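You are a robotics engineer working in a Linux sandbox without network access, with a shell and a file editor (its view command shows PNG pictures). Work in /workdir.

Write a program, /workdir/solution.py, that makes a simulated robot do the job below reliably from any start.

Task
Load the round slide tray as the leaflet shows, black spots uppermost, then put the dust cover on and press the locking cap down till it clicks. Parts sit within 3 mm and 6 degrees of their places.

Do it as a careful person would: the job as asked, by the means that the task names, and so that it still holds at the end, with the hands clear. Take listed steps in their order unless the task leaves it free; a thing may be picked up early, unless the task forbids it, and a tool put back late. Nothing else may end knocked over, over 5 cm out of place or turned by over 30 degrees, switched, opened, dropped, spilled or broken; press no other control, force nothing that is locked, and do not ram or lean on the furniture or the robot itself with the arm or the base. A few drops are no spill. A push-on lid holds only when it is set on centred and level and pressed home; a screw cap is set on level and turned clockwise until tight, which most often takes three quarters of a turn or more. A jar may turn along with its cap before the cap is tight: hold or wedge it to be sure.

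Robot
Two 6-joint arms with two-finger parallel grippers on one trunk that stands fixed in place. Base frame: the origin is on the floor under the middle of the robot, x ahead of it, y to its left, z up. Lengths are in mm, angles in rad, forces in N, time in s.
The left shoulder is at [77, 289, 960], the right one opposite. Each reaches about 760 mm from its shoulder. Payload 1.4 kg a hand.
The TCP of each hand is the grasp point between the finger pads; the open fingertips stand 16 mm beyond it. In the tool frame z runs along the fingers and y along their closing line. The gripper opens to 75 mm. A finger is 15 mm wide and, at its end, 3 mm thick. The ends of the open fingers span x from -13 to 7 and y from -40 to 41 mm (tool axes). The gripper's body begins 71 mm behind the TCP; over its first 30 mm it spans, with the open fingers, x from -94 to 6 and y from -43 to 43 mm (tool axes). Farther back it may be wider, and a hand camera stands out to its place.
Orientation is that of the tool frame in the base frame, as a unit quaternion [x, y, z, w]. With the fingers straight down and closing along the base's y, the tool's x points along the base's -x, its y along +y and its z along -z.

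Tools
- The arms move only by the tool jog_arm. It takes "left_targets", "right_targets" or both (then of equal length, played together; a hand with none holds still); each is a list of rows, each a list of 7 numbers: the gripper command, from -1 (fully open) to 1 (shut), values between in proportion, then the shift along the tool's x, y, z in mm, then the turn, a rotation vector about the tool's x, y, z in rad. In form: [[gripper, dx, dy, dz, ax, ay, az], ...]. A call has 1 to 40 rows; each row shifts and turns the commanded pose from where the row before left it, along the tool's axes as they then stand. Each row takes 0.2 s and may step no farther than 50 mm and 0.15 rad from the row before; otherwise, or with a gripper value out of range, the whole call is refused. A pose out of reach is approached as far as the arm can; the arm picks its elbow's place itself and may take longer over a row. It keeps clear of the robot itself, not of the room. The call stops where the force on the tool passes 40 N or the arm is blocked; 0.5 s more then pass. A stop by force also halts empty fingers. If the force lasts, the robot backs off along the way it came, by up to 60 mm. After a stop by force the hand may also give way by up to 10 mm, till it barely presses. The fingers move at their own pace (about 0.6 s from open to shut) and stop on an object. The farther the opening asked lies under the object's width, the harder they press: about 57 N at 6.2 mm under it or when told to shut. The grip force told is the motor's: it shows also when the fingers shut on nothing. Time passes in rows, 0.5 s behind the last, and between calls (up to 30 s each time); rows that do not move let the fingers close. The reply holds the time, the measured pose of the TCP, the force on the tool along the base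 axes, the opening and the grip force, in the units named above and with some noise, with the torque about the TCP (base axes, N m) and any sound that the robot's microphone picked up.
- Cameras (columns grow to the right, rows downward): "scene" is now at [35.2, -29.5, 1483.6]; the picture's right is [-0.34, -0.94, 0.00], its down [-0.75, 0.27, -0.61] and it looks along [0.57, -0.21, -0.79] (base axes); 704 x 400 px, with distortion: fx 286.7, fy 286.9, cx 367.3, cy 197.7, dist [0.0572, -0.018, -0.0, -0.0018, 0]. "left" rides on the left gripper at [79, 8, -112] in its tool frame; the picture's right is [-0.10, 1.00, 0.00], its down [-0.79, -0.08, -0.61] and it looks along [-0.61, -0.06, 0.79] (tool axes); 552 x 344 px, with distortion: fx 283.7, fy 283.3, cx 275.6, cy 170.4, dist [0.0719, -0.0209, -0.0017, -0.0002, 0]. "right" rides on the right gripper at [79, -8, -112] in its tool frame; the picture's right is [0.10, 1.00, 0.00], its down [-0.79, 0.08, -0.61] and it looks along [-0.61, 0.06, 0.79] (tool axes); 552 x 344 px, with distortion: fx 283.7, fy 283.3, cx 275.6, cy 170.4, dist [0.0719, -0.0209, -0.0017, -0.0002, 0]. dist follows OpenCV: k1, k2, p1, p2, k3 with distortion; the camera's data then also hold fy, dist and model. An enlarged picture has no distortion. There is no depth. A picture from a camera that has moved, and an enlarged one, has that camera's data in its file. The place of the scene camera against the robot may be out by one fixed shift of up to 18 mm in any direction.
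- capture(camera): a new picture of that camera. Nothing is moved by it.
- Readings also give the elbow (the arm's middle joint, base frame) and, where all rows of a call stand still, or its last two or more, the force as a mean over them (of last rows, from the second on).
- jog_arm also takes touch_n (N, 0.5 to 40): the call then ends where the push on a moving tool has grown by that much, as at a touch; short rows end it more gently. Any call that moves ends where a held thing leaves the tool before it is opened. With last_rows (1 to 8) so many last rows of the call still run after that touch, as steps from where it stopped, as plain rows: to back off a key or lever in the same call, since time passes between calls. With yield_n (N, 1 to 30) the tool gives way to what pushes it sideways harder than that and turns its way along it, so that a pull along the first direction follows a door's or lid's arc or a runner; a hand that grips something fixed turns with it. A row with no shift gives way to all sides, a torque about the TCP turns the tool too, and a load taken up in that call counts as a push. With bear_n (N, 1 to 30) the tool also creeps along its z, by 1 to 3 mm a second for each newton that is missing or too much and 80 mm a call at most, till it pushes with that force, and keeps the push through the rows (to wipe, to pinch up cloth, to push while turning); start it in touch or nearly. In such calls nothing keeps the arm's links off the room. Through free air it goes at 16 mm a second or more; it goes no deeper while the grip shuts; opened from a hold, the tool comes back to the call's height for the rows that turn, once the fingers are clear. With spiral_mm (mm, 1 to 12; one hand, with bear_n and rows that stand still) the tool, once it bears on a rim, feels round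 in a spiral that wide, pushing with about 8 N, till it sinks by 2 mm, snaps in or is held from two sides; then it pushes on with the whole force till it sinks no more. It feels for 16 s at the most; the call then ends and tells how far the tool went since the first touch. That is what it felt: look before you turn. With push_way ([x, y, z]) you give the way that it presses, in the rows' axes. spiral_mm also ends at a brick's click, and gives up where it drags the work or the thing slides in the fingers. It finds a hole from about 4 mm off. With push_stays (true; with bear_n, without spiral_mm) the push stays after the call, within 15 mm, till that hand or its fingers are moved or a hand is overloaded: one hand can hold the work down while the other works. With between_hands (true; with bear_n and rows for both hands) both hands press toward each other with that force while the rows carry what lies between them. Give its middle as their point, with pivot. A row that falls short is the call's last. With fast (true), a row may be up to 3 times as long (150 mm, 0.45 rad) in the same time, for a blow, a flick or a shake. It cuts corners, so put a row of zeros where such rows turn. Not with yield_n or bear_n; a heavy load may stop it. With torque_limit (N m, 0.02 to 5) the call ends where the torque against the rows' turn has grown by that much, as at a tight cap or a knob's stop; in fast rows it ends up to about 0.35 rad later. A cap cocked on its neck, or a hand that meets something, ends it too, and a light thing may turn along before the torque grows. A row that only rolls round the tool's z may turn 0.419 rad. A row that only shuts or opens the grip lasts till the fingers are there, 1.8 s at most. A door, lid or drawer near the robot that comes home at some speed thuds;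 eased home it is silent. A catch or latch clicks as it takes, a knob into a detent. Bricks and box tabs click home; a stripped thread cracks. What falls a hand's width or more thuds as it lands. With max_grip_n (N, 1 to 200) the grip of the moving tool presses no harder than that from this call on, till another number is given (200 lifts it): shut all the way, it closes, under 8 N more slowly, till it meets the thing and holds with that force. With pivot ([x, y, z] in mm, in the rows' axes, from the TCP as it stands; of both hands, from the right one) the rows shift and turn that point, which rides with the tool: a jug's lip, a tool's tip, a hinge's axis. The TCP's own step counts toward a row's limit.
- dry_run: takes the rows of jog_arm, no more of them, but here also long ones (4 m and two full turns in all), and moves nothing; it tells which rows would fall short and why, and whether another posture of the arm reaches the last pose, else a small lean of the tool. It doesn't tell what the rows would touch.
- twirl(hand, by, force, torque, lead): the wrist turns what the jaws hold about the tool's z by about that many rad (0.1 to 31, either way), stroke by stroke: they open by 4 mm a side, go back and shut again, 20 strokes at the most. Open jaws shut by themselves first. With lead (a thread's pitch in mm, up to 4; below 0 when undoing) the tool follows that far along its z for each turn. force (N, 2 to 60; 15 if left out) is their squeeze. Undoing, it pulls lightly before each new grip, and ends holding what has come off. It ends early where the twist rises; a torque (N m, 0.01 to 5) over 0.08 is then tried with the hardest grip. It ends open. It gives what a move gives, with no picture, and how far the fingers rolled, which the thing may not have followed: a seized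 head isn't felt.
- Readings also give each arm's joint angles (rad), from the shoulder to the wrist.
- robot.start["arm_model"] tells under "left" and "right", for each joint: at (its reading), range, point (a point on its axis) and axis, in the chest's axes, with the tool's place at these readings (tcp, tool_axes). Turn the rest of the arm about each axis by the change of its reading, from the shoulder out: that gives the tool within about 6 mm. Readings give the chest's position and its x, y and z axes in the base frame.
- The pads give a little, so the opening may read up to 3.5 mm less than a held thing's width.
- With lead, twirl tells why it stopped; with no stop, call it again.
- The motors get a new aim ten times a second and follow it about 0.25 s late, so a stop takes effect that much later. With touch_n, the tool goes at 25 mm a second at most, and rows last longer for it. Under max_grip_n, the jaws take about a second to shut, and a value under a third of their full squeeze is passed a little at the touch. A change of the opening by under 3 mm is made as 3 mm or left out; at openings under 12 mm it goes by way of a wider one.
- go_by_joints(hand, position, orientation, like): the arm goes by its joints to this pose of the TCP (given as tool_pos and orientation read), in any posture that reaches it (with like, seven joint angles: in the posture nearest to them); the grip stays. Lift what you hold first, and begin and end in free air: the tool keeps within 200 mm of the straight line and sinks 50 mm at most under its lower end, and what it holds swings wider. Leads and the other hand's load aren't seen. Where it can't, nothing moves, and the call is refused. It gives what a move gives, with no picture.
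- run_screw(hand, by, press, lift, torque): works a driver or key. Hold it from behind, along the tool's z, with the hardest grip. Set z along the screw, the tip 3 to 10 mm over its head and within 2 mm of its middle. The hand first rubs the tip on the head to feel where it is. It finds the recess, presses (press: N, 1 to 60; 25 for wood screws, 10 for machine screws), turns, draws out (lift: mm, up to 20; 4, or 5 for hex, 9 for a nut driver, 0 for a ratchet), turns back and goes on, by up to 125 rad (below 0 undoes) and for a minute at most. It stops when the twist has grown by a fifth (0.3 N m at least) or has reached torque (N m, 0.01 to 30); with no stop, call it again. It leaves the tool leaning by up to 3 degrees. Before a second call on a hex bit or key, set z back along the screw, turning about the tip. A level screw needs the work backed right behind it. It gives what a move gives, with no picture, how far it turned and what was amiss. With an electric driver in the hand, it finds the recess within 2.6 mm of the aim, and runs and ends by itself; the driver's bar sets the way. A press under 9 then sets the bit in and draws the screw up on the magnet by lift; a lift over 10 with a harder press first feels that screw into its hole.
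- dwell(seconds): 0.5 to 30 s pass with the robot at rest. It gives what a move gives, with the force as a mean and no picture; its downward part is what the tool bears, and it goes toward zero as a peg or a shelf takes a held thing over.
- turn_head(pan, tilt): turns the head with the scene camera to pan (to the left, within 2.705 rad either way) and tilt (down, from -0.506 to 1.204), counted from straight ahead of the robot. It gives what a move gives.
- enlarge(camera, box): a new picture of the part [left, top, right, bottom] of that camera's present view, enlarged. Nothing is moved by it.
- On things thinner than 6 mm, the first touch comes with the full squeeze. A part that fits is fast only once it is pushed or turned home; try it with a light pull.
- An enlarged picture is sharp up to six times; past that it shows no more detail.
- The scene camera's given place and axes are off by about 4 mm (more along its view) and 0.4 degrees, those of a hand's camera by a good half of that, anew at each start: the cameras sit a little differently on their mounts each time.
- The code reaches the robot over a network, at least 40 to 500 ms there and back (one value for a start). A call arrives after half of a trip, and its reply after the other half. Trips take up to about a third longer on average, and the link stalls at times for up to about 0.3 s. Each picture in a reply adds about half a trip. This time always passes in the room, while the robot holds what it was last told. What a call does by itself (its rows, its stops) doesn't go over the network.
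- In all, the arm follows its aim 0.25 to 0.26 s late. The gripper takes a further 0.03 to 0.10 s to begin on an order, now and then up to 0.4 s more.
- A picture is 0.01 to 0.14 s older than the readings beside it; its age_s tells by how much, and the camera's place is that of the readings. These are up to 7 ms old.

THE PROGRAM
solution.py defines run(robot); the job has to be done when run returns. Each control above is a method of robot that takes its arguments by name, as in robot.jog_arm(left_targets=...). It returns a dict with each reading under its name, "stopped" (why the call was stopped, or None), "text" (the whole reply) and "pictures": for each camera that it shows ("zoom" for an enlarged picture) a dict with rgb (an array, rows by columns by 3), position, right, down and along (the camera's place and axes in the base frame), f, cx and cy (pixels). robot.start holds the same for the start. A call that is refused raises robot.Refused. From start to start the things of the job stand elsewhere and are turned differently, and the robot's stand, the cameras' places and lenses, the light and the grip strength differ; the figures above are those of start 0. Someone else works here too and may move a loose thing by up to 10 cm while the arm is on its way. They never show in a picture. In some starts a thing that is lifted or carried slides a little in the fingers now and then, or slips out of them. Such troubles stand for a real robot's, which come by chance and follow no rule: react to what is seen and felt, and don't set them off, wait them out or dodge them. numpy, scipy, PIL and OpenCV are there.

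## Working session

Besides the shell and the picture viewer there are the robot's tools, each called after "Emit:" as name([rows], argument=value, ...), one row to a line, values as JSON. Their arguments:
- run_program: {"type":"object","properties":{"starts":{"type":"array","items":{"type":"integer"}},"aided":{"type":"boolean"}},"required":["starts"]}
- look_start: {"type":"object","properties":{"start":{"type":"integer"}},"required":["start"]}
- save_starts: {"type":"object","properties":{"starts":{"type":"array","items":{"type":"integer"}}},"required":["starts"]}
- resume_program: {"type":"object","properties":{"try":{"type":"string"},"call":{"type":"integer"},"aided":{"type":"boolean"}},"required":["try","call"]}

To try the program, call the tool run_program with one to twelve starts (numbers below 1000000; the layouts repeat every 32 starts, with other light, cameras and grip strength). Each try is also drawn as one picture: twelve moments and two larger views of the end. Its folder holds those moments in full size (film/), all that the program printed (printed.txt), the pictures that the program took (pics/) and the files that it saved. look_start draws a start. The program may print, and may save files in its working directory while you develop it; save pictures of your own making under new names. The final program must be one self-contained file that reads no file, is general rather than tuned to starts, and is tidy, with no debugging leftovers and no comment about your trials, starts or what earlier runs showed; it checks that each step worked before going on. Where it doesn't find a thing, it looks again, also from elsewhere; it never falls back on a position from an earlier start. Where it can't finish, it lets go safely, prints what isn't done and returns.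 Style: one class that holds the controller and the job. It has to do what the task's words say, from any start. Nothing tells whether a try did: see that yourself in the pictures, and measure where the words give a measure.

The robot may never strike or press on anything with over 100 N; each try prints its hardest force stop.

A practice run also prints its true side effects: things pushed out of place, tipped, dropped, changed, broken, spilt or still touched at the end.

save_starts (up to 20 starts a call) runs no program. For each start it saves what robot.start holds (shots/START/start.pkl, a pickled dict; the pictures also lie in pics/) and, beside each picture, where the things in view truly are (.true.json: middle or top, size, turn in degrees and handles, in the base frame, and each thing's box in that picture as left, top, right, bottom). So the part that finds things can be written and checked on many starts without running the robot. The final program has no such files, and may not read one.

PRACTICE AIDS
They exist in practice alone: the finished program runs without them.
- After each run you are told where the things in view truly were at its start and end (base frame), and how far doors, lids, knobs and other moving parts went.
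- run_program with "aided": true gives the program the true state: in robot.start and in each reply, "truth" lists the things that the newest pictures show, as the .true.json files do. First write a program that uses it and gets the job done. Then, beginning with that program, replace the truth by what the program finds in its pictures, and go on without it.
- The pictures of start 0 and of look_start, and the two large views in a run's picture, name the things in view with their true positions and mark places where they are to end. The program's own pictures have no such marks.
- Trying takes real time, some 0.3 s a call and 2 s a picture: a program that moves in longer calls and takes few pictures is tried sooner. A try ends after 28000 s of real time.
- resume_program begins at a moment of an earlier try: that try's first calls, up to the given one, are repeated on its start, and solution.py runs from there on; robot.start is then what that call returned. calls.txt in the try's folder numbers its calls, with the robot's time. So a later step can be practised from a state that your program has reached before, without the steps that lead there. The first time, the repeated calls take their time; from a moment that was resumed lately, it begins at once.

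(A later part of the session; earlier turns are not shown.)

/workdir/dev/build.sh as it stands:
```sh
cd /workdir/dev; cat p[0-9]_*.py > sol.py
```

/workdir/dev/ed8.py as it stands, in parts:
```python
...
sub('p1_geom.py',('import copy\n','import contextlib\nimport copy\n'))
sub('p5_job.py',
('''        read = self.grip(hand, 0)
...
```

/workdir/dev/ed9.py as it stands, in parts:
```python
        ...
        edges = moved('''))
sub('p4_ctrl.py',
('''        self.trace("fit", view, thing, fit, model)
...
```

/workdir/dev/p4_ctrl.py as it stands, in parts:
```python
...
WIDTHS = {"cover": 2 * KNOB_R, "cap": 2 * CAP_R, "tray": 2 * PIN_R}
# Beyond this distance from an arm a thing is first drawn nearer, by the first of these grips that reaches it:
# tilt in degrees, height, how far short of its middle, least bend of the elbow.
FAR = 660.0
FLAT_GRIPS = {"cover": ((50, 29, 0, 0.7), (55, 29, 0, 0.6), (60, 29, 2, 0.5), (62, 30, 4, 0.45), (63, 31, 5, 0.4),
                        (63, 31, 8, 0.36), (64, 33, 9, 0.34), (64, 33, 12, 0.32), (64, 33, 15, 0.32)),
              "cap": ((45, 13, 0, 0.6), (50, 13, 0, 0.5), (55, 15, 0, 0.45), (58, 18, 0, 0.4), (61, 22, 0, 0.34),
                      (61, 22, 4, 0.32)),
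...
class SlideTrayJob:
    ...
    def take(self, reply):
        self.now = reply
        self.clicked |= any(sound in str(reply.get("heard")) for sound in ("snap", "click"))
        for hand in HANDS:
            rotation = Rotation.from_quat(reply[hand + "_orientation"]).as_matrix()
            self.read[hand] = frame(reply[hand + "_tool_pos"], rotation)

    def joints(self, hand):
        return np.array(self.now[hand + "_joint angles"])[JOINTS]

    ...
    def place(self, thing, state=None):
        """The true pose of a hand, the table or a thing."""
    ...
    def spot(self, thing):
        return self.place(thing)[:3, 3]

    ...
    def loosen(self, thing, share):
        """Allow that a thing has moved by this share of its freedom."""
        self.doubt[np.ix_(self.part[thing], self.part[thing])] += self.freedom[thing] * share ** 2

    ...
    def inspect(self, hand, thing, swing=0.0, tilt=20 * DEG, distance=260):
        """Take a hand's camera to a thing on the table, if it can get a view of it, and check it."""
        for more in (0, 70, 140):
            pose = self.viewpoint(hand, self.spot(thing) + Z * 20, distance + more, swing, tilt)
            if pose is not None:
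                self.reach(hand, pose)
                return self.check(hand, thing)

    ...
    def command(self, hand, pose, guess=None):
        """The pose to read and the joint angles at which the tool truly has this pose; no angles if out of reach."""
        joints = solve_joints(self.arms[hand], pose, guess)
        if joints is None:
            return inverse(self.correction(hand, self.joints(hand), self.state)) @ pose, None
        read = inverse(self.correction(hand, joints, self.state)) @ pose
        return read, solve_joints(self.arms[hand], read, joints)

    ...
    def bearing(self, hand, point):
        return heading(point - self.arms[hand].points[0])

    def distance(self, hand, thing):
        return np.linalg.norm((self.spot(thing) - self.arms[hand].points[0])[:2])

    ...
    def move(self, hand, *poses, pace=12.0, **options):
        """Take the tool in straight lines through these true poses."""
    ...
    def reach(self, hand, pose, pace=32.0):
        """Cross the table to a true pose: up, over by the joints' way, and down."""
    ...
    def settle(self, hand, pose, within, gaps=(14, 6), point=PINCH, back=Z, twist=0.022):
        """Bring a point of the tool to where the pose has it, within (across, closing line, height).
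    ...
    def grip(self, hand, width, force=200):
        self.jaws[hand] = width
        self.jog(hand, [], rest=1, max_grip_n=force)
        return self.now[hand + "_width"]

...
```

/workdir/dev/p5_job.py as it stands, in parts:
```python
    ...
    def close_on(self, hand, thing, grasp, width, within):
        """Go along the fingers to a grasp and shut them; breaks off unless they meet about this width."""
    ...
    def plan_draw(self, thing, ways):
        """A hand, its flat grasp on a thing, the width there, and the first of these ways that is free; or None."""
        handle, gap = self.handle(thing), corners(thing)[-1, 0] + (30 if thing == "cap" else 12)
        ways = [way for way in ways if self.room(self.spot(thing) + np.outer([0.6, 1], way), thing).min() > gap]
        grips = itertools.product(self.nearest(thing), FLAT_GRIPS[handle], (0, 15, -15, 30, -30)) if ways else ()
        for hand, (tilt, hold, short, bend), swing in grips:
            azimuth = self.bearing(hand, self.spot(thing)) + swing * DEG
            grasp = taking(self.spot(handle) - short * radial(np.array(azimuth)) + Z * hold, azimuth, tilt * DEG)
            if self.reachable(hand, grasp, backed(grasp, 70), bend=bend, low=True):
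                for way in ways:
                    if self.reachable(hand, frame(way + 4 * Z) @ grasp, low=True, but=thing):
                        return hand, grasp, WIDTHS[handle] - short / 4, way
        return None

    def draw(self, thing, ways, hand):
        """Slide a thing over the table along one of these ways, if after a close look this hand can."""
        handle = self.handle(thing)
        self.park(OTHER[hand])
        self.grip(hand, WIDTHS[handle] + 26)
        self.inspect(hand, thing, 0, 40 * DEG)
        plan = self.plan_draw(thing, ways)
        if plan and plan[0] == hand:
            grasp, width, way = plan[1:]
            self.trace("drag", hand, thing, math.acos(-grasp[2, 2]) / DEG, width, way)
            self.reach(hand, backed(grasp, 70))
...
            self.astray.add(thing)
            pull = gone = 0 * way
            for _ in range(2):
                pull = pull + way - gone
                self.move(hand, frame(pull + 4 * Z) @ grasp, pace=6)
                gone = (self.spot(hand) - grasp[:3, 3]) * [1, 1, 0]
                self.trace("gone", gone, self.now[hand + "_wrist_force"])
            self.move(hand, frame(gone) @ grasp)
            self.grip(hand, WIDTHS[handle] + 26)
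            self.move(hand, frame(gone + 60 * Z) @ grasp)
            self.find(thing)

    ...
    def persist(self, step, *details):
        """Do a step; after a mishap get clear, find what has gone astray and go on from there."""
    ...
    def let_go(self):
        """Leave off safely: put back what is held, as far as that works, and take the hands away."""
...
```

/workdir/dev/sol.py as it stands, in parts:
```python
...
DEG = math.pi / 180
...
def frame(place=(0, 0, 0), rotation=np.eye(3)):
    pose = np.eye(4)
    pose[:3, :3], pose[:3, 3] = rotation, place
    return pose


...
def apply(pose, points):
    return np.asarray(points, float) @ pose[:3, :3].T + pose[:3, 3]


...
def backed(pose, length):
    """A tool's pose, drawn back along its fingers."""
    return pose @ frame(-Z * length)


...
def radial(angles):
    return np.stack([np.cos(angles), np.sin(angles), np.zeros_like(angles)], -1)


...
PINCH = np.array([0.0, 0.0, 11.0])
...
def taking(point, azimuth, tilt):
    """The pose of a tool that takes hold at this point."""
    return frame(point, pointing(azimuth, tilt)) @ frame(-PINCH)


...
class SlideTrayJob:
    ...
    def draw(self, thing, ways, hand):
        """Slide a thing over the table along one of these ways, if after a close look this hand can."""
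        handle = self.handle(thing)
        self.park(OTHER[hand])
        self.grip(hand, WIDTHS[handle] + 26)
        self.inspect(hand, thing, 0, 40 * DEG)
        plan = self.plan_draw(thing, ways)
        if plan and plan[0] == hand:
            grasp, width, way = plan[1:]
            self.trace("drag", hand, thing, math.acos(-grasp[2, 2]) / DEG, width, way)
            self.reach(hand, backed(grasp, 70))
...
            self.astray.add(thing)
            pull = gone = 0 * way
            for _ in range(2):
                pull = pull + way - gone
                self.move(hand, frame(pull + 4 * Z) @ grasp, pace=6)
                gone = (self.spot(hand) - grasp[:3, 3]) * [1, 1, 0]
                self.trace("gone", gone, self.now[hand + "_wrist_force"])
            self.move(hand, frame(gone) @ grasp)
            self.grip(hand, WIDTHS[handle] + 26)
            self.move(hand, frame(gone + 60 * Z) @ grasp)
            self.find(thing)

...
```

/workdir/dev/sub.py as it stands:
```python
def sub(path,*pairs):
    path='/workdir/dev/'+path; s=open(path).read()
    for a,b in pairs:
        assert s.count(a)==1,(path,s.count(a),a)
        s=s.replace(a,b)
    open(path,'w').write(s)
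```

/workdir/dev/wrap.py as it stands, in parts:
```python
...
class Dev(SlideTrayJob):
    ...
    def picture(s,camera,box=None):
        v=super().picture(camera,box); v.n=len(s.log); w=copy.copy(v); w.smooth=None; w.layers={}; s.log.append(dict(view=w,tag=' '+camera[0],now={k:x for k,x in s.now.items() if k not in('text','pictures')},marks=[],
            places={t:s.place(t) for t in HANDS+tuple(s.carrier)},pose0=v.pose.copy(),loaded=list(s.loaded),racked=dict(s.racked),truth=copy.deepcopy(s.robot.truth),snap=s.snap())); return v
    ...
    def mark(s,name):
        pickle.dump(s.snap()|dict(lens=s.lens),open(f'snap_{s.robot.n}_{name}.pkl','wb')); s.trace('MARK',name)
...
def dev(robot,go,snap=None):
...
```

Emit:
resume_program(try="055_start987654", call=287)

```text
start 987654: the program ran to its end; ended at 518 s after 31 calls; force stops 0; side effects: none; picture: runs/060_start987654/film.png
truly, at the start (base frame, mm): round slide tray middle [620.0, -76.0, 784.0], turned -60.0 degrees; blue slide middle [453.0, 91.0, 771.0], turned -50.0 degrees; yellow slide middle [383.0, 174.0, 771.0], turned -50.0 degrees; red slide middle [499.0, 36.0, 771.0], turned -50.0 degrees; white slide middle [336.0, 229.0, 771.0], turned -50.0 degrees; green slide middle [406.0, 146.0, 771.0], turned -50.0 degrees; orange slide middle [476.0, 64.0, 771.0], turned -50.0 degrees; purple slide middle [360.0, 201.0, 771.0], turned -50.0 degrees; pink slide middle [429.0, 119.0, 771.0], turned -50.0 degrees; dust cover middle [795.0, -302.0, 757.0], turned 2.0 degrees; locking cap middle [538.0, -207.0, 750.0], turned -89.0 degrees; slide sorter middle [418.0, 133.0, 751.0], turned -50.0 degrees; slide leaflet middle [555.0, 335.0, 873.0], turned -42.0 degrees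; front cover middle [74.0, 470.0, 756.0], turned -45.0 degrees
truly, at the end (base frame, mm): round slide tray middle [620.0, -81.0, 784.0], turned 99.0 degrees; blue slide middle [675.0, -72.0, 771.0], turned 99.0 degrees; yellow slide middle [672.0, -101.0, 771.0], turned 68.0 degrees; red slide middle [655.0, -125.0, 771.0], turned 39.0 degrees; white slide middle [628.0, -137.0, 771.0], turned 9.0 degrees; green slide middle [600.0, -134.0, 771.0], turned -21.0 degrees; orange slide middle [576.0, -117.0, 771.0], turned -51.0 degrees; purple slide middle [564.0, -90.0, 771.0], turned -81.0 degrees; pink slide middle [566.0, -61.0, 771.0], turned -111.0 degrees; dust cover middle [796.0, -302.0, 757.0], turned 2.0 degrees; locking cap middle [538.0, -207.0, 750.0], turned -89.0 degrees; slide sorter middle [420.0, 130.0, 751.0], turned -50.0 degrees; slide leaflet middle [555.0, 335.0, 873.0], turned -42.0 degrees; type leaflet middle [927.0, -27.0, 873.0], turned 135.0 degrees
^^
  File "/workdir/dev/sol.py", line 1136, in jog
    raise InterruptedError(f"the {hand} arm was stopped: {self.now['stopped']}")
InterruptedError: the right arm was stopped: stopped in row 5 (right hand): the arm was blocked (hand on something outside); the commanded pose is now the measured one
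```

```bash
cd /workdir && cut -c1-150 runs/060_start987654/trace.txt | grep -v "^#" | head -60
```

```text
VAR 50 60 60 True
[292] t=481.8 realigned right 4.79
   hover [-0.  -0.4  0.8] [-2.5, 0.5, 1.4] 49.8
   down20 [ 4.2  0.1 -1.6] [-0.9, -0.1, 2.0] 53.6
   down40 [ 6.5  0.6 -2.9] [1.9, 0.0, 3.2] 56.9
   down60 [ 8.7  0.8 -4.1] [2.0, -0.1, 4.7] 60.1
   pull12 [-2.8  0.9 -4.3] [2.1, -1.1, 4.5] 60.6
   pull25 [-14.4   1.2  -4.4] [1.2, -0.7, 4.5] 60.8
   pull33 [-21.2   0.2  -4.5] [2.0, 0.6, 5.6] 60.9
MOVED [-1.4 -0.9 -0.1]
VAR 50 60 110 True
   hover [ 0.6 -0.3 -0.3] [-3.4, 0.9, 0.3] 50.2
   down37 [ 5.8  0.3 -2.6] [1.6, -1.0, 3.0] 56.5
   down73 [ 9.4 -0.7 -2.2] [11.0, 0.2, 5.3] 61.9
   down110 [ 7.5 -0.1  1.5] [0.7, -0.7, 22.2] 64.0
   TEXT 315 stops so far: 1
   TEXT 315 stopped in row 5 (right hand): the arm was blocked (hand on something outside); the commanded pose is now the measured one
[315] STOPPED stopped in row 5 (right hand): the arm was blocked (hand on something outside); the commanded pose is now the measured one
Traceback (most recent call last):
  File "/workdir/dev/wrap.py", line 64, in dev
    go(j)
    ~~^^^
  File "solution.py", line 19, in go
    j.move(h,frame(-(p+0.5*depth)*u)@raised(pose,-depth),pace=6); rep(f'pull{p:.0f}')
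    ~~~~~~^^^^^^^^^^^^^^^^^^^^^^^^^^^^^^^^^^^^^^^^^^^^^^^^^^^^^^
  File "/workdir/dev/sol.py", line 1148, in move
    self.jog(hand, way, **options)
    ~~~~~~~~^^^^^^^^^^^^^^^^^^^^^^
  File "/workdir/dev/sol.py", line 1136, in jog
    raise InterruptedError(f"the {hand} arm was stopped: {self.now['stopped']}")
InterruptedError: the right arm was stopped: stopped in row 5 (right hand): the arm was blocked (hand on something outside); the commanded pose is now
left off [-0.6 -0.3  0.2 -1.  -2.3 -0.8] gain% [-0.5  0.1 -0.1  0.2  0.1 -0.3] foot [-0.2 -1.3  0.1] mount [ 0.5 -0.4  2.3] [0.1 0.1 0.1]
right off [ 0.6 -0.2 -0.3 -0.6  2.1 -0.7] gain% [-0.   0.3  0.6  0.7 -0.4 -0.3] foot [-4.7 -3.7  0.7] mount [-0.4 -2.1 -3.6] [-0.1 -0.1 -0.3]
scene [ 8.7  8.4 -4.9] table [-0.6]
cpu 1.20387133 clock 516.6 calls 318 pics 8
```

```bash
cd /workdir && cat > dev/y2.py <<'E'
from wrap import *
def make(tilt,hold,short):
  def go(j):
    h='right'
    j.grip(h,66); j.inspect(h,'cover',0,40*DEG)
    s=j.spot('cover'); az=j.bearing(h,s); u=radial(np.array(az))
    def rep(t):
        print('  ',t,'pinch',apply(j.place(h),PINCH)-s,j.now[h+'_wrist_force'],j.now[h+'_width'],'elbow',j.joints(h)[2],'tilt',round(math.acos(-j.place(h)[2,2])/DEG,1))
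    g=taking(s-short*u+Z*hold,az,tilt*DEG); print(j.distance(h,'cover'),j.command(h,g)[1])
    j.reach(h,backed(g,70)); rep('70')
    j.settle(h,g,(3,2,2),(22,8),back=-g[:3,2]); rep(0); j.picture(h)
    for w in (42,31,0):
        j.grip(h,w); rep(f'w{w}')
    j.picture(h)
    j.move(h,frame(-60*u+4*Z)@g,pace=6); rep('pulled'); j.picture(h)
  return go
E
cat > solution.py <<'E'
import sys; sys.path.insert(0,'/workdir/dev')
from y2 import *
def run(robot): dev(robot,make(64,33,-3),'/workdir/runs/055_start987654/snap_287_cover.pkl')
E
```

```text
(no output)
```

Emit:
resume_program(try="055_start987654", call=287)

```text
start 987654: the program ran to its end; ended at 494 s after 18 calls; force stops 0; side effects: talk cover is still touched; picture: runs/061_start987654/film.png
truly, at the start (base frame, mm): round slide tray middle [620.0, -76.0, 784.0], turned -60.0 degrees; blue slide middle [453.0, 91.0, 771.0], turned -50.0 degrees; yellow slide middle [383.0, 174.0, 771.0], turned -50.0 degrees; red slide middle [499.0, 36.0, 771.0], turned -50.0 degrees; white slide middle [336.0, 229.0, 771.0], turned -50.0 degrees; green slide middle [406.0, 146.0, 771.0], turned -50.0 degrees; orange slide middle [476.0, 64.0, 771.0], turned -50.0 degrees; purple slide middle [360.0, 201.0, 771.0], turned -50.0 degrees; pink slide middle [429.0, 119.0, 771.0], turned -50.0 degrees; dust cover middle [795.0, -302.0, 757.0], turned 2.0 degrees; locking cap middle [538.0, -207.0, 750.0], turned -89.0 degrees; slide sorter middle [418.0, 133.0, 751.0], turned -50.0 degrees; slide leaflet middle [555.0, 335.0, 873.0], turned -42.0 degrees; front cover middle [74.0, 470.0, 756.0], turned -45.0 degrees
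truly, at the end (base frame, mm): round slide tray middle [620.0, -81.0, 784.0], turned 99.0 degrees; blue slide middle [675.0, -72.0, 771.0], turned 99.0 degrees; yellow slide middle [672.0, -101.0, 771.0], turned 68.0 degrees; red slide middle [655.0, -125.0, 771.0], turned 39.0 degrees; white slide middle [628.0, -137.0, 771.0], turned 9.0 degrees; green slide middle [600.0, -134.0, 771.0], turned -21.0 degrees; orange slide middle [576.0, -117.0, 771.0], turned -51.0 degrees; purple slide middle [564.0, -90.0, 771.0], turned -81.0 degrees; pink slide middle [566.0, -61.0, 771.0], turned -111.0 degrees; dust cover middle [734.0, -302.0, 757.0], turned 2.0 degrees; locking cap middle [538.0, -207.0, 750.0], turned -89.0 degrees; slide sorter middle [420.0, 130.0, 751.0], turned -50.0 degrees; slide leaflet middle [555.0, 335.0, 873.0], turned -42.0 degrees; type leaflet middle [927.0, -27.0, 873.0], turned 135.0 degrees
```

```bash
cd /workdir && cut -c1-210 runs/061_start987654/trace.txt | head -30
```

```text
#0 right cover n=68 share=0.80 [-4.7 -2.1 -0.7] [-0.3  0.3 -2.5]
737.3105239144079 None
   70 pinch [-57.3   0.4  70.1] [-0.2, -1.0, 0.3] 65.9 elbow 1.218 tilt 64.4
    settle 22 [-0.2  0.9 -4.3] [-0.3  0.2 -0.2]
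    settle 8 [-2.1  0.  -3.2] [ 0.3  0.5 -0.2]
    settle 0 [ -0.5   1.3 -10.5] [-0.1  1.2  0.1]
   TEXT 295 right hand out of reach, approached as far as the arm can: row 1 (row 1: the arm is stretched; short by 4.0 mm and 0.017 rad)
[295] STOPPED None
    settle 0 [ 2.2  0.4 -0.3] [-0.1  0.2  0.1]
   0 pinch [ 0.8 -0.4 33.3] [1.9, -0.6, 2.0] 65.9 elbow 0.278 tilt 64.2
   w42 pinch [ 5.5 -0.5 50.1] [-3.7, -1.2, 3.5] 42.0 elbow 0.284 tilt 65.8
   w31 pinch [ 0.1  0.1 32.8] [-2.4, 0.9, 1.5] 41.0 elbow 0.281 tilt 64.0
   w0 pinch [ 0.1  0.  32.7] [-1.1, 0.5, 1.4] 41.0 elbow 0.281 tilt 64.0
   pulled pinch [-57.4   0.9  32.9] [2.9, 0.8, 0.0] 41.0 elbow 1.194 tilt 63.8
left off [-0.7 -0.4  0.2 -1.  -2.3 -0.8] gain% [-0.5  0.1 -0.1  0.2  0.1 -0.3] foot [-0.3 -1.5  0.2] mount [ 0.5 -0.3  2.3] [0.1 0.1 0.1]
right off [ 0.6 -0.4 -0.2 -0.7  2.1 -0.6] gain% [ 0.1  0.4  0.4  0.3 -0.4 -0.2] foot [-3.8 -3.7  0.2] mount [-0.4 -2.2 -3.6] [-0.2 -0.1 -0.3]
scene [ 8.7  8.  -4.5] table [-0.2]
cpu 0.7164106109999999 clock 493.1 calls 305 pics 7
```

```bash
cd /workdir && cat > dev/y2.py <<'E'
from wrap import *
def make(*variants):
  def go(j):
    h='right'; home=None
    for tilt,hold,short in variants:
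        j.grip(h,66); j.loosen('cover',1); j.inspect(h,'cover',0,40*DEG)
        s=j.spot('cover'); az=j.bearing(h,s); u=radial(np.array(az))
        def rep(t):
            print('  ',t,'pinch',apply(j.place(h),PINCH)-s,j.now[h+'_width'],'elbow',j.joints(h)[2],'tilt',round(math.acos(-j.place(h)[2,2])/DEG,1))
        g=taking(s-short*u+Z*hold,az,tilt*DEG); q=j.command(h,g)[1]
        print('VAR',tilt,hold,short,round(j.distance(h,'cover'),1),None if q is None else round(q[2],2))
        j.reach(h,backed(g,70))
        j.settle(h,g,(3,2,2),(22,8),back=-g[:3,2]); rep(0)
        j.take(j.robot.dwell(seconds=1)); rep('dwell')
        for w in (44,37):
            j.grip(h,w); rep(f'w{w}')
        j.grip(h,66); rep('open'); j.move(h,backed(g,40))
  return go
E
cat > solution.py <<'E'
import sys; sys.path.insert(0,'/workdir/dev')
from y2 import *
def run(robot): dev(robot,make((65,34.5,-1),(65,34.5,0),(66,36,-2),(66,36,0),(64,33,1),(64,33,2)),'/workdir/runs/055_start987654/snap_287_cover.pkl')
E
```

```text
(no output)
```

Emit:
resume_program(try="055_start987654", call=287)

```text
start 987654: the program ran to its end; ended at 570 s after 68 calls; force stops 0; side effects: none; picture: runs/062_start987654/film.png
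truly, at the start (base frame, mm): round slide tray middle [620.0, -76.0, 784.0], turned -60.0 degrees; blue slide middle [453.0, 91.0, 771.0], turned -50.0 degrees; yellow slide middle [383.0, 174.0, 771.0], turned -50.0 degrees; red slide middle [499.0, 36.0, 771.0], turned -50.0 degrees; white slide middle [336.0, 229.0, 771.0], turned -50.0 degrees; green slide middle [406.0, 146.0, 771.0], turned -50.0 degrees; orange slide middle [476.0, 64.0, 771.0], turned -50.0 degrees; purple slide middle [360.0, 201.0, 771.0], turned -50.0 degrees; pink slide middle [429.0, 119.0, 771.0], turned -50.0 degrees; dust cover middle [795.0, -302.0, 757.0], turned 2.0 degrees; locking cap middle [538.0, -207.0, 750.0], turned -89.0 degrees; slide sorter middle [418.0, 133.0, 751.0], turned -50.0 degrees; slide leaflet middle [555.0, 335.0, 873.0], turned -42.0 degrees; front cover middle [74.0, 470.0, 756.0], turned -45.0 degrees
truly, at the end (base frame, mm): round slide tray middle [620.0, -81.0, 784.0], turned 99.0 degrees; blue slide middle [675.0, -72.0, 771.0], turned 99.0 degrees; yellow slide middle [672.0, -101.0, 771.0], turned 68.0 degrees; red slide middle [655.0, -125.0, 771.0], turned 39.0 degrees; white slide middle [628.0, -137.0, 771.0], turned 9.0 degrees; green slide middle [600.0, -134.0, 771.0], turned -21.0 degrees; orange slide middle [576.0, -117.0, 771.0], turned -51.0 degrees; purple slide middle [564.0, -90.0, 771.0], turned -81.0 degrees; pink slide middle [566.0, -61.0, 771.0], turned -111.0 degrees; dust cover middle [812.0, -309.0, 757.0], turned 2.0 degrees; locking cap middle [538.0, -207.0, 750.0], turned -89.0 degrees; slide sorter middle [420.0, 130.0, 751.0], turned -50.0 degrees; slide leaflet middle [555.0, 335.0, 873.0], turned -42.0 degrees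; type leaflet middle [927.0, -27.0, 873.0], turned 135.0 degrees
   ~~~~~~~~~^^^^^^^^^^^^^^^^^^^^
  File "/workdir/dev/sol.py", line 1148, in move
    self.jog(hand, way, **options)
    ~~~~~~~~^^^^^^^^^^^^^^^^^^^^^^
  File "/workdir/dev/sol.py", line 1139, in jog
    raise InterruptedError(f"the {hand} arm fell short")
InterruptedError: the right arm fell short
```

```bash
cd /workdir && grep -v "^#\|settle 22\|STOPPED None" runs/062_start987654/trace.txt | cut -c1-110 | head -80
```

```text
VAR 65 34.5 -1 732.3 0.56
    settle 8 [-0.4  0.5 -0.9] [ 0.  -0.  -0.1]
    settle 0 [-1.   0.1 -0.8] [ 0.   0.1 -0.1]
   0 pinch [ 2.  -0.2 35.3] 65.9 elbow 0.541 tilt 65.1
   dwell pinch [ 2.   0.  35.5] 65.9 elbow 0.541 tilt 65.1
   w44 pinch [ 1.9  0.3 35.2] 44.0 elbow 0.531 tilt 64.9
   w37 pinch [ 1.9  0.  35.6] 37.0 elbow 0.546 tilt 65.2
   open pinch [ 1.8  0.6 35.1] 65.9 elbow 0.536 tilt 64.9
VAR 65 34.5 0 742.7 None
    settle 8 [-2.1  0.3 -5.2] [0.1 0.8 0.1]
   TEXT 306 right hand out of reach, approached as far as the arm can: row 1 (row 1: the arm is stretched; sho
    settle 0 [10.3  1.3 17.4] [ 0.  -2.3  0.1]
   TEXT 307 right hand out of reach, approached as far as the arm can: row 2 (row 2: the arm is stretched; sho
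    settle 0 [ 2.  -0.3 -3. ] [0.1 0.6 0.2]
   TEXT 308 right hand out of reach, approached as far as the arm can: row 1 (row 1: the arm is stretched; sho
    settle 0 [ 1.6 -0.6 -2.6] [0.1 0.6 0.2]
   TEXT 309 right hand out of reach, approached as far as the arm can: row 1 (row 1: the arm is stretched; sho
    settle 0 [ 1.  -0.6 -3.2] [0.1 0.9 0.2]
   0 pinch [-1.   0.7 37.7] 65.9 elbow 0.29 tilt 65.9
   dwell pinch [-1.   0.7 37.6] 65.9 elbow 0.291 tilt 65.8
   w44 pinch [-2.7  1.  36.9] 44.0 elbow 0.311 tilt 65.2
   w37 pinch [ 0.1  0.4 45.4] 37.0 elbow 0.295 tilt 66.1
   open pinch [-1.2  0.6 41.6] 65.9 elbow 0.264 tilt 65.6
VAR 66 36 -2 749.6 None
    settle 8 [3.4 0.3 3.1] [ 0.  -0.5 -0.2]
   TEXT 321 right hand out of reach, approached as far as the arm can: row 1 (row 1: the arm is stretched; sho
    settle 0 [10.5  0.3 -0.8] [ 0.  -0.5 -0.2]
   TEXT 322 right hand out of reach, approached as far as the arm can: row 1 (row 1: the arm is stretched; sho
    settle 0 [10.5  0.2 -0.8] [ 0.  -0.5 -0.2]
   TEXT 323 right hand out of reach, approached as far as the arm can: row 1 (row 1: the arm is stretched; sho
    settle 0 [10.5  0.2 -0.8] [ 0.  -0.5 -0.2]
   TEXT 324 right hand out of reach, approached as far as the arm can: row 1 (row 1: the arm is stretched; sho
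    settle 0 [10.5  0.2 -0.8] [ 0.  -0.5 -0.2]
   0 pinch [-8.5 -0.  36.8] 65.9 elbow 0.271 tilt 65.5
   dwell pinch [-8.5 -0.  36.8] 65.9 elbow 0.272 tilt 65.5
   w44 pinch [-7.3  0.3 38.7] 44.0 elbow 0.274 tilt 66.1
   w37 pinch [-6.1  0.1 40.2] 37.0 elbow 0.33 tilt 66.7
   open pinch [-7.4  0.2 39.6] 65.9 elbow 0.319 tilt 66.1
VAR 66 36 0 749.6 None
    settle 8 [ -4.5   0.6 -12.6] [-0.   1.6  0.1]
   TEXT 336 right hand out of reach, approached as far as the arm can: row 1 (row 1: the arm is stretched; sho
    settle 0 [ 7.4  0.1 -1.3] [-0. -0.  0.]
   TEXT 337 right hand out of reach, approached as far as the arm can: row 1 (row 1: the arm is stretched; sho
    settle 0 [ 6.9  0.3 -2.5] [-0.   0.2 -0. ]
   TEXT 338 right hand out of reach, approached as far as the arm can: row 1 (row 1: the arm is stretched; sho
    settle 0 [ 6.9  0.3 -2.5] [-0.   0.2 -0. ]
   TEXT 339 right hand out of reach, approached as far as the arm can: row 1 (row 1: the arm is stretched; sho
    settle 0 [ 6.9  0.3 -2.5] [-0.   0.2 -0. ]
   0 pinch [-6.9 -0.1 38.5] 65.9 elbow 0.271 tilt 66.2
   dwell pinch [-6.9 -0.1 38.6] 65.9 elbow 0.272 tilt 66.2
   w44 pinch [-4.6 -0.3 47.6] 44.0 elbow 0.291 tilt 67.0
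   w37 pinch [-11.8   0.   21.8] 37.0 elbow 0.305 tilt 64.8
   open pinch [-3.7  0.  42.3] 65.9 elbow 0.309 tilt 67.7
VAR 64 33 1 750.7 None
   TEXT 350 right hand out of reach, approached as far as the arm can: row 2 (row 2: the arm is stretched; sho
    settle 8 [ 9.5  1.5 11.9] [-0.  -1.4  0.1]
   TEXT 351 right hand out of reach, approached as far as the arm can: row 1 (row 1: the arm is stretched; sho
    settle 8 [ -0.3   0.5 -14.8] [-0.1  1.9  0.1]
   TEXT 352 right hand out of reach, approached as far as the arm can: row 1 (row 1: the arm is stretched; sho
Traceback (most recent call last):
  File "/workdir/dev/wrap.py", line 64, in dev
    go(j)
    ~~^^^
  File "/workdir/dev/y2.py", line 13, in go
    j.settle(h,g,(3,2,2),(22,8),back=-g[:3,2]); rep(0)
    ~~~~~~~~^^^^^^^^^^^^^^^^^^^^^^^^^^^^^^^^^^
  File "/workdir/dev/sol.py", line 1196, in settle
    self.move(hand, goal, rest=1)
    ~~~~~~~~~^^^^^^^^^^^^^^^^^^^^
  File "/workdir/dev/sol.py", line 1148, in move
    self.jog(hand, way, **options)
    ~~~~~~~~^^^^^^^^^^^^^^^^^^^^^^
  File "/workdir/dev/sol.py", line 1139, in jog
    raise InterruptedError(f"the {hand} arm fell short")
InterruptedError: the right arm fell short
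left off [-0.6 -0.4  0.2 -0.9 -2.3 -0.8] gain% [-0.5  0.1 -0.1  0.2  0.1 -0.3] foot [-0.4 -1.6  0.2] mount [ 0
right off [ 0.6 -0.4 -0.2 -0.7  2.1 -0.7] gain% [ 0.2  0.4  0.3  0.2 -0.4 -0.2] foot [-4.2 -3.3  0.1] mount [-
scene [ 8.5  7.9 -4.5] table [-0.1]
cpu 3.5956436689999998 clock 569.5 calls 355 pics 8
```

```bash
cd /workdir/dev && python3 - <<'E'
from sub import sub
sub('p4_ctrl.py',
('''FLAT_GRIPS = {"cover": ((50, 29, 0, 0.7), (55, 29, 0, 0.6), (60, 29, 2, 0.5), (62, 30, 4, 0.45), (63, 31, 5, 0.4),
                        (63, 31, 8, 0.36), (64, 33, 9, 0.34), (64, 33, 12, 0.32), (64, 33, 15, 0.32)),
''','''FLAT_GRIPS = {"cover": ((50, 29, -4, 0.7), (55, 29, -4, 0.6), (60, 29, -4, 0.5), (62, 30, -4, 0.45), (64, 33, -4, 0.42),
                        (64, 33, -2, 0.4), (64, 33, 0, 0.38), (65, 35, 0, 0.36), (65, 35, 2, 0.36), (66, 37, 2, 0.36)),
'''),
('''# tilt in degrees, height, how far short of its middle, least bend of the elbow.
''','''# tilt in degrees, height, how far short of its middle, least bend of the elbow. A flatter grip reaches
# farther, but must be higher to keep the camera off the table; a short one may squeeze the thing away.
'''))
sub('p5_job.py',
("return hand, grasp, WIDTHS[handle] - short / 4, way","return hand, grasp, way"),
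('"""A hand, its flat grasp on a thing, the width there, and the first of these ways that is free; or None."""','"""A hand, its flat grasp on a thing, and the first of these ways that is free; or None."""'),
("grasp, width, way = plan[1:]","grasp, way = plan[1:]"),
('''math.acos(-grasp[2, 2]) / DEG, width, way)''','''math.acos(-grasp[2, 2]) / DEG, apply(grasp, PINCH) - self.spot(handle), self.distance(hand, thing), way)'''),
("self.close_on(hand, handle, grasp, width, (3, 2, 2))","self.close_on(hand, handle, grasp, WIDTHS[handle], (3, 2, 2))"))
E
sh build.sh; cat > ../solution.py <<'E'
import sys; sys.path.insert(0,'/workdir/dev')
from wrap import *
def go(j):
    j.persist(j.draw_near,'cover'); j.let_go()
def run(robot): dev(robot,go,'/workdir/runs/055_start987654/snap_287_cover.pkl')
E
```

```text
(no output)
```

Emit:
resume_program(try="055_start987654", call=287)

```text
start 987654: the program ran to its end; ended at 513 s after 23 calls; force stops 0; side effects: none; picture: runs/063_start987654/film.png
truly, at the start (base frame, mm): round slide tray middle [620.0, -76.0, 784.0], turned -60.0 degrees; blue slide middle [453.0, 91.0, 771.0], turned -50.0 degrees; yellow slide middle [383.0, 174.0, 771.0], turned -50.0 degrees; red slide middle [499.0, 36.0, 771.0], turned -50.0 degrees; white slide middle [336.0, 229.0, 771.0], turned -50.0 degrees; green slide middle [406.0, 146.0, 771.0], turned -50.0 degrees; orange slide middle [476.0, 64.0, 771.0], turned -50.0 degrees; purple slide middle [360.0, 201.0, 771.0], turned -50.0 degrees; pink slide middle [429.0, 119.0, 771.0], turned -50.0 degrees; dust cover middle [795.0, -302.0, 757.0], turned 2.0 degrees; locking cap middle [538.0, -207.0, 750.0], turned -89.0 degrees; slide sorter middle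 [418.0, 133.0, 751.0], turned -50.0 degrees; slide leaflet middle [555.0, 335.0, 873.0], turned -42.0 degrees; front cover middle [74.0, 470.0, 756.0], turned -45.0 degrees
truly, at the end (base frame, mm): round slide tray middle [620.0, -81.0, 784.0], turned 99.0 degrees; blue slide middle [675.0, -72.0, 771.0], turned 99.0 degrees; yellow slide middle [672.0, -101.0, 771.0], turned 68.0 degrees; red slide middle [655.0, -125.0, 771.0], turned 39.0 degrees; white slide middle [628.0, -137.0, 771.0], turned 9.0 degrees; green slide middle [600.0, -134.0, 771.0], turned -21.0 degrees; orange slide middle [576.0, -117.0, 771.0], turned -51.0 degrees; purple slide middle [564.0, -90.0, 771.0], turned -81.0 degrees; pink slide middle [566.0, -61.0, 771.0], turned -111.0 degrees; dust cover middle [693.0, -303.0, 757.0], turned 22.0 degrees; locking cap middle [538.0, -207.0, 750.0], turned -89.0 degrees; blue ticket pad middle [136.0, 532.0, 758.0], turned -45.0 degrees; box leaflet middle [149.0, 750.0, 873.0], turned 135.0 degrees; ribbed board middle [14.0, 530.0, 747.0], turned -45.0 degrees
```

```bash
cd /workdir && grep -v "STOPPED None\|off \[" runs/063_start987654/trace.txt | cut -c1-130 | head -40
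```

```text
#0 right cover n=67 share=0.81 [-4.1 -1.7 -0.9] [-0.2  0.2  6.1]
[291] t=483.7 drag right cover 65.0 [ 0.  0. 35.] 737.75 [-110.     1.2   -0. ]
    settle 22 [-1.3  0.6 -3.8] [ 0.   0.4 -0.1]
    settle 8 [-0.9  1.  -1.1] [ 0.  -0.  -0.1]
    settle 0 [ 1.7 -0.3  5.6] [ 0.2 -0.6  0. ]
    settle 0 [ 1.3  0.6 -1.2] [-0.2  0.4 -0.2]
[297] t=493.9 gripped cover 40.7
[298] t=494.8 gripped cover 40.7
[299] t=499.7 gone [-111.8    1.1    0. ] [1.4, -0.3, 0.8]
[300] t=501.0 gone [-111.7    1.1    0. ] [-0.7, -0.9, -0.1]
[303] t=505.5 find cover
#2 scene cover n=84 share=0.88 [-7.2 -4.   0.3] [ 0.  -0.   0.4]
scene [ 9.4  8.3 -4.6] table [-0.2]
cpu 1.57076684 clock 511.8 calls 310 pics 6
```

```bash
cd /workdir && cat > solution.py <<'E'
import sys; sys.path.insert(0,'/workdir/dev')
from wrap import *
def go(j):
    j.persist(j.survey); j.mark('cover'); j.persist(j.draw_near,'cover'); j.let_go()
def run(robot): dev(robot,go)
E
```

```text
(no output)
```

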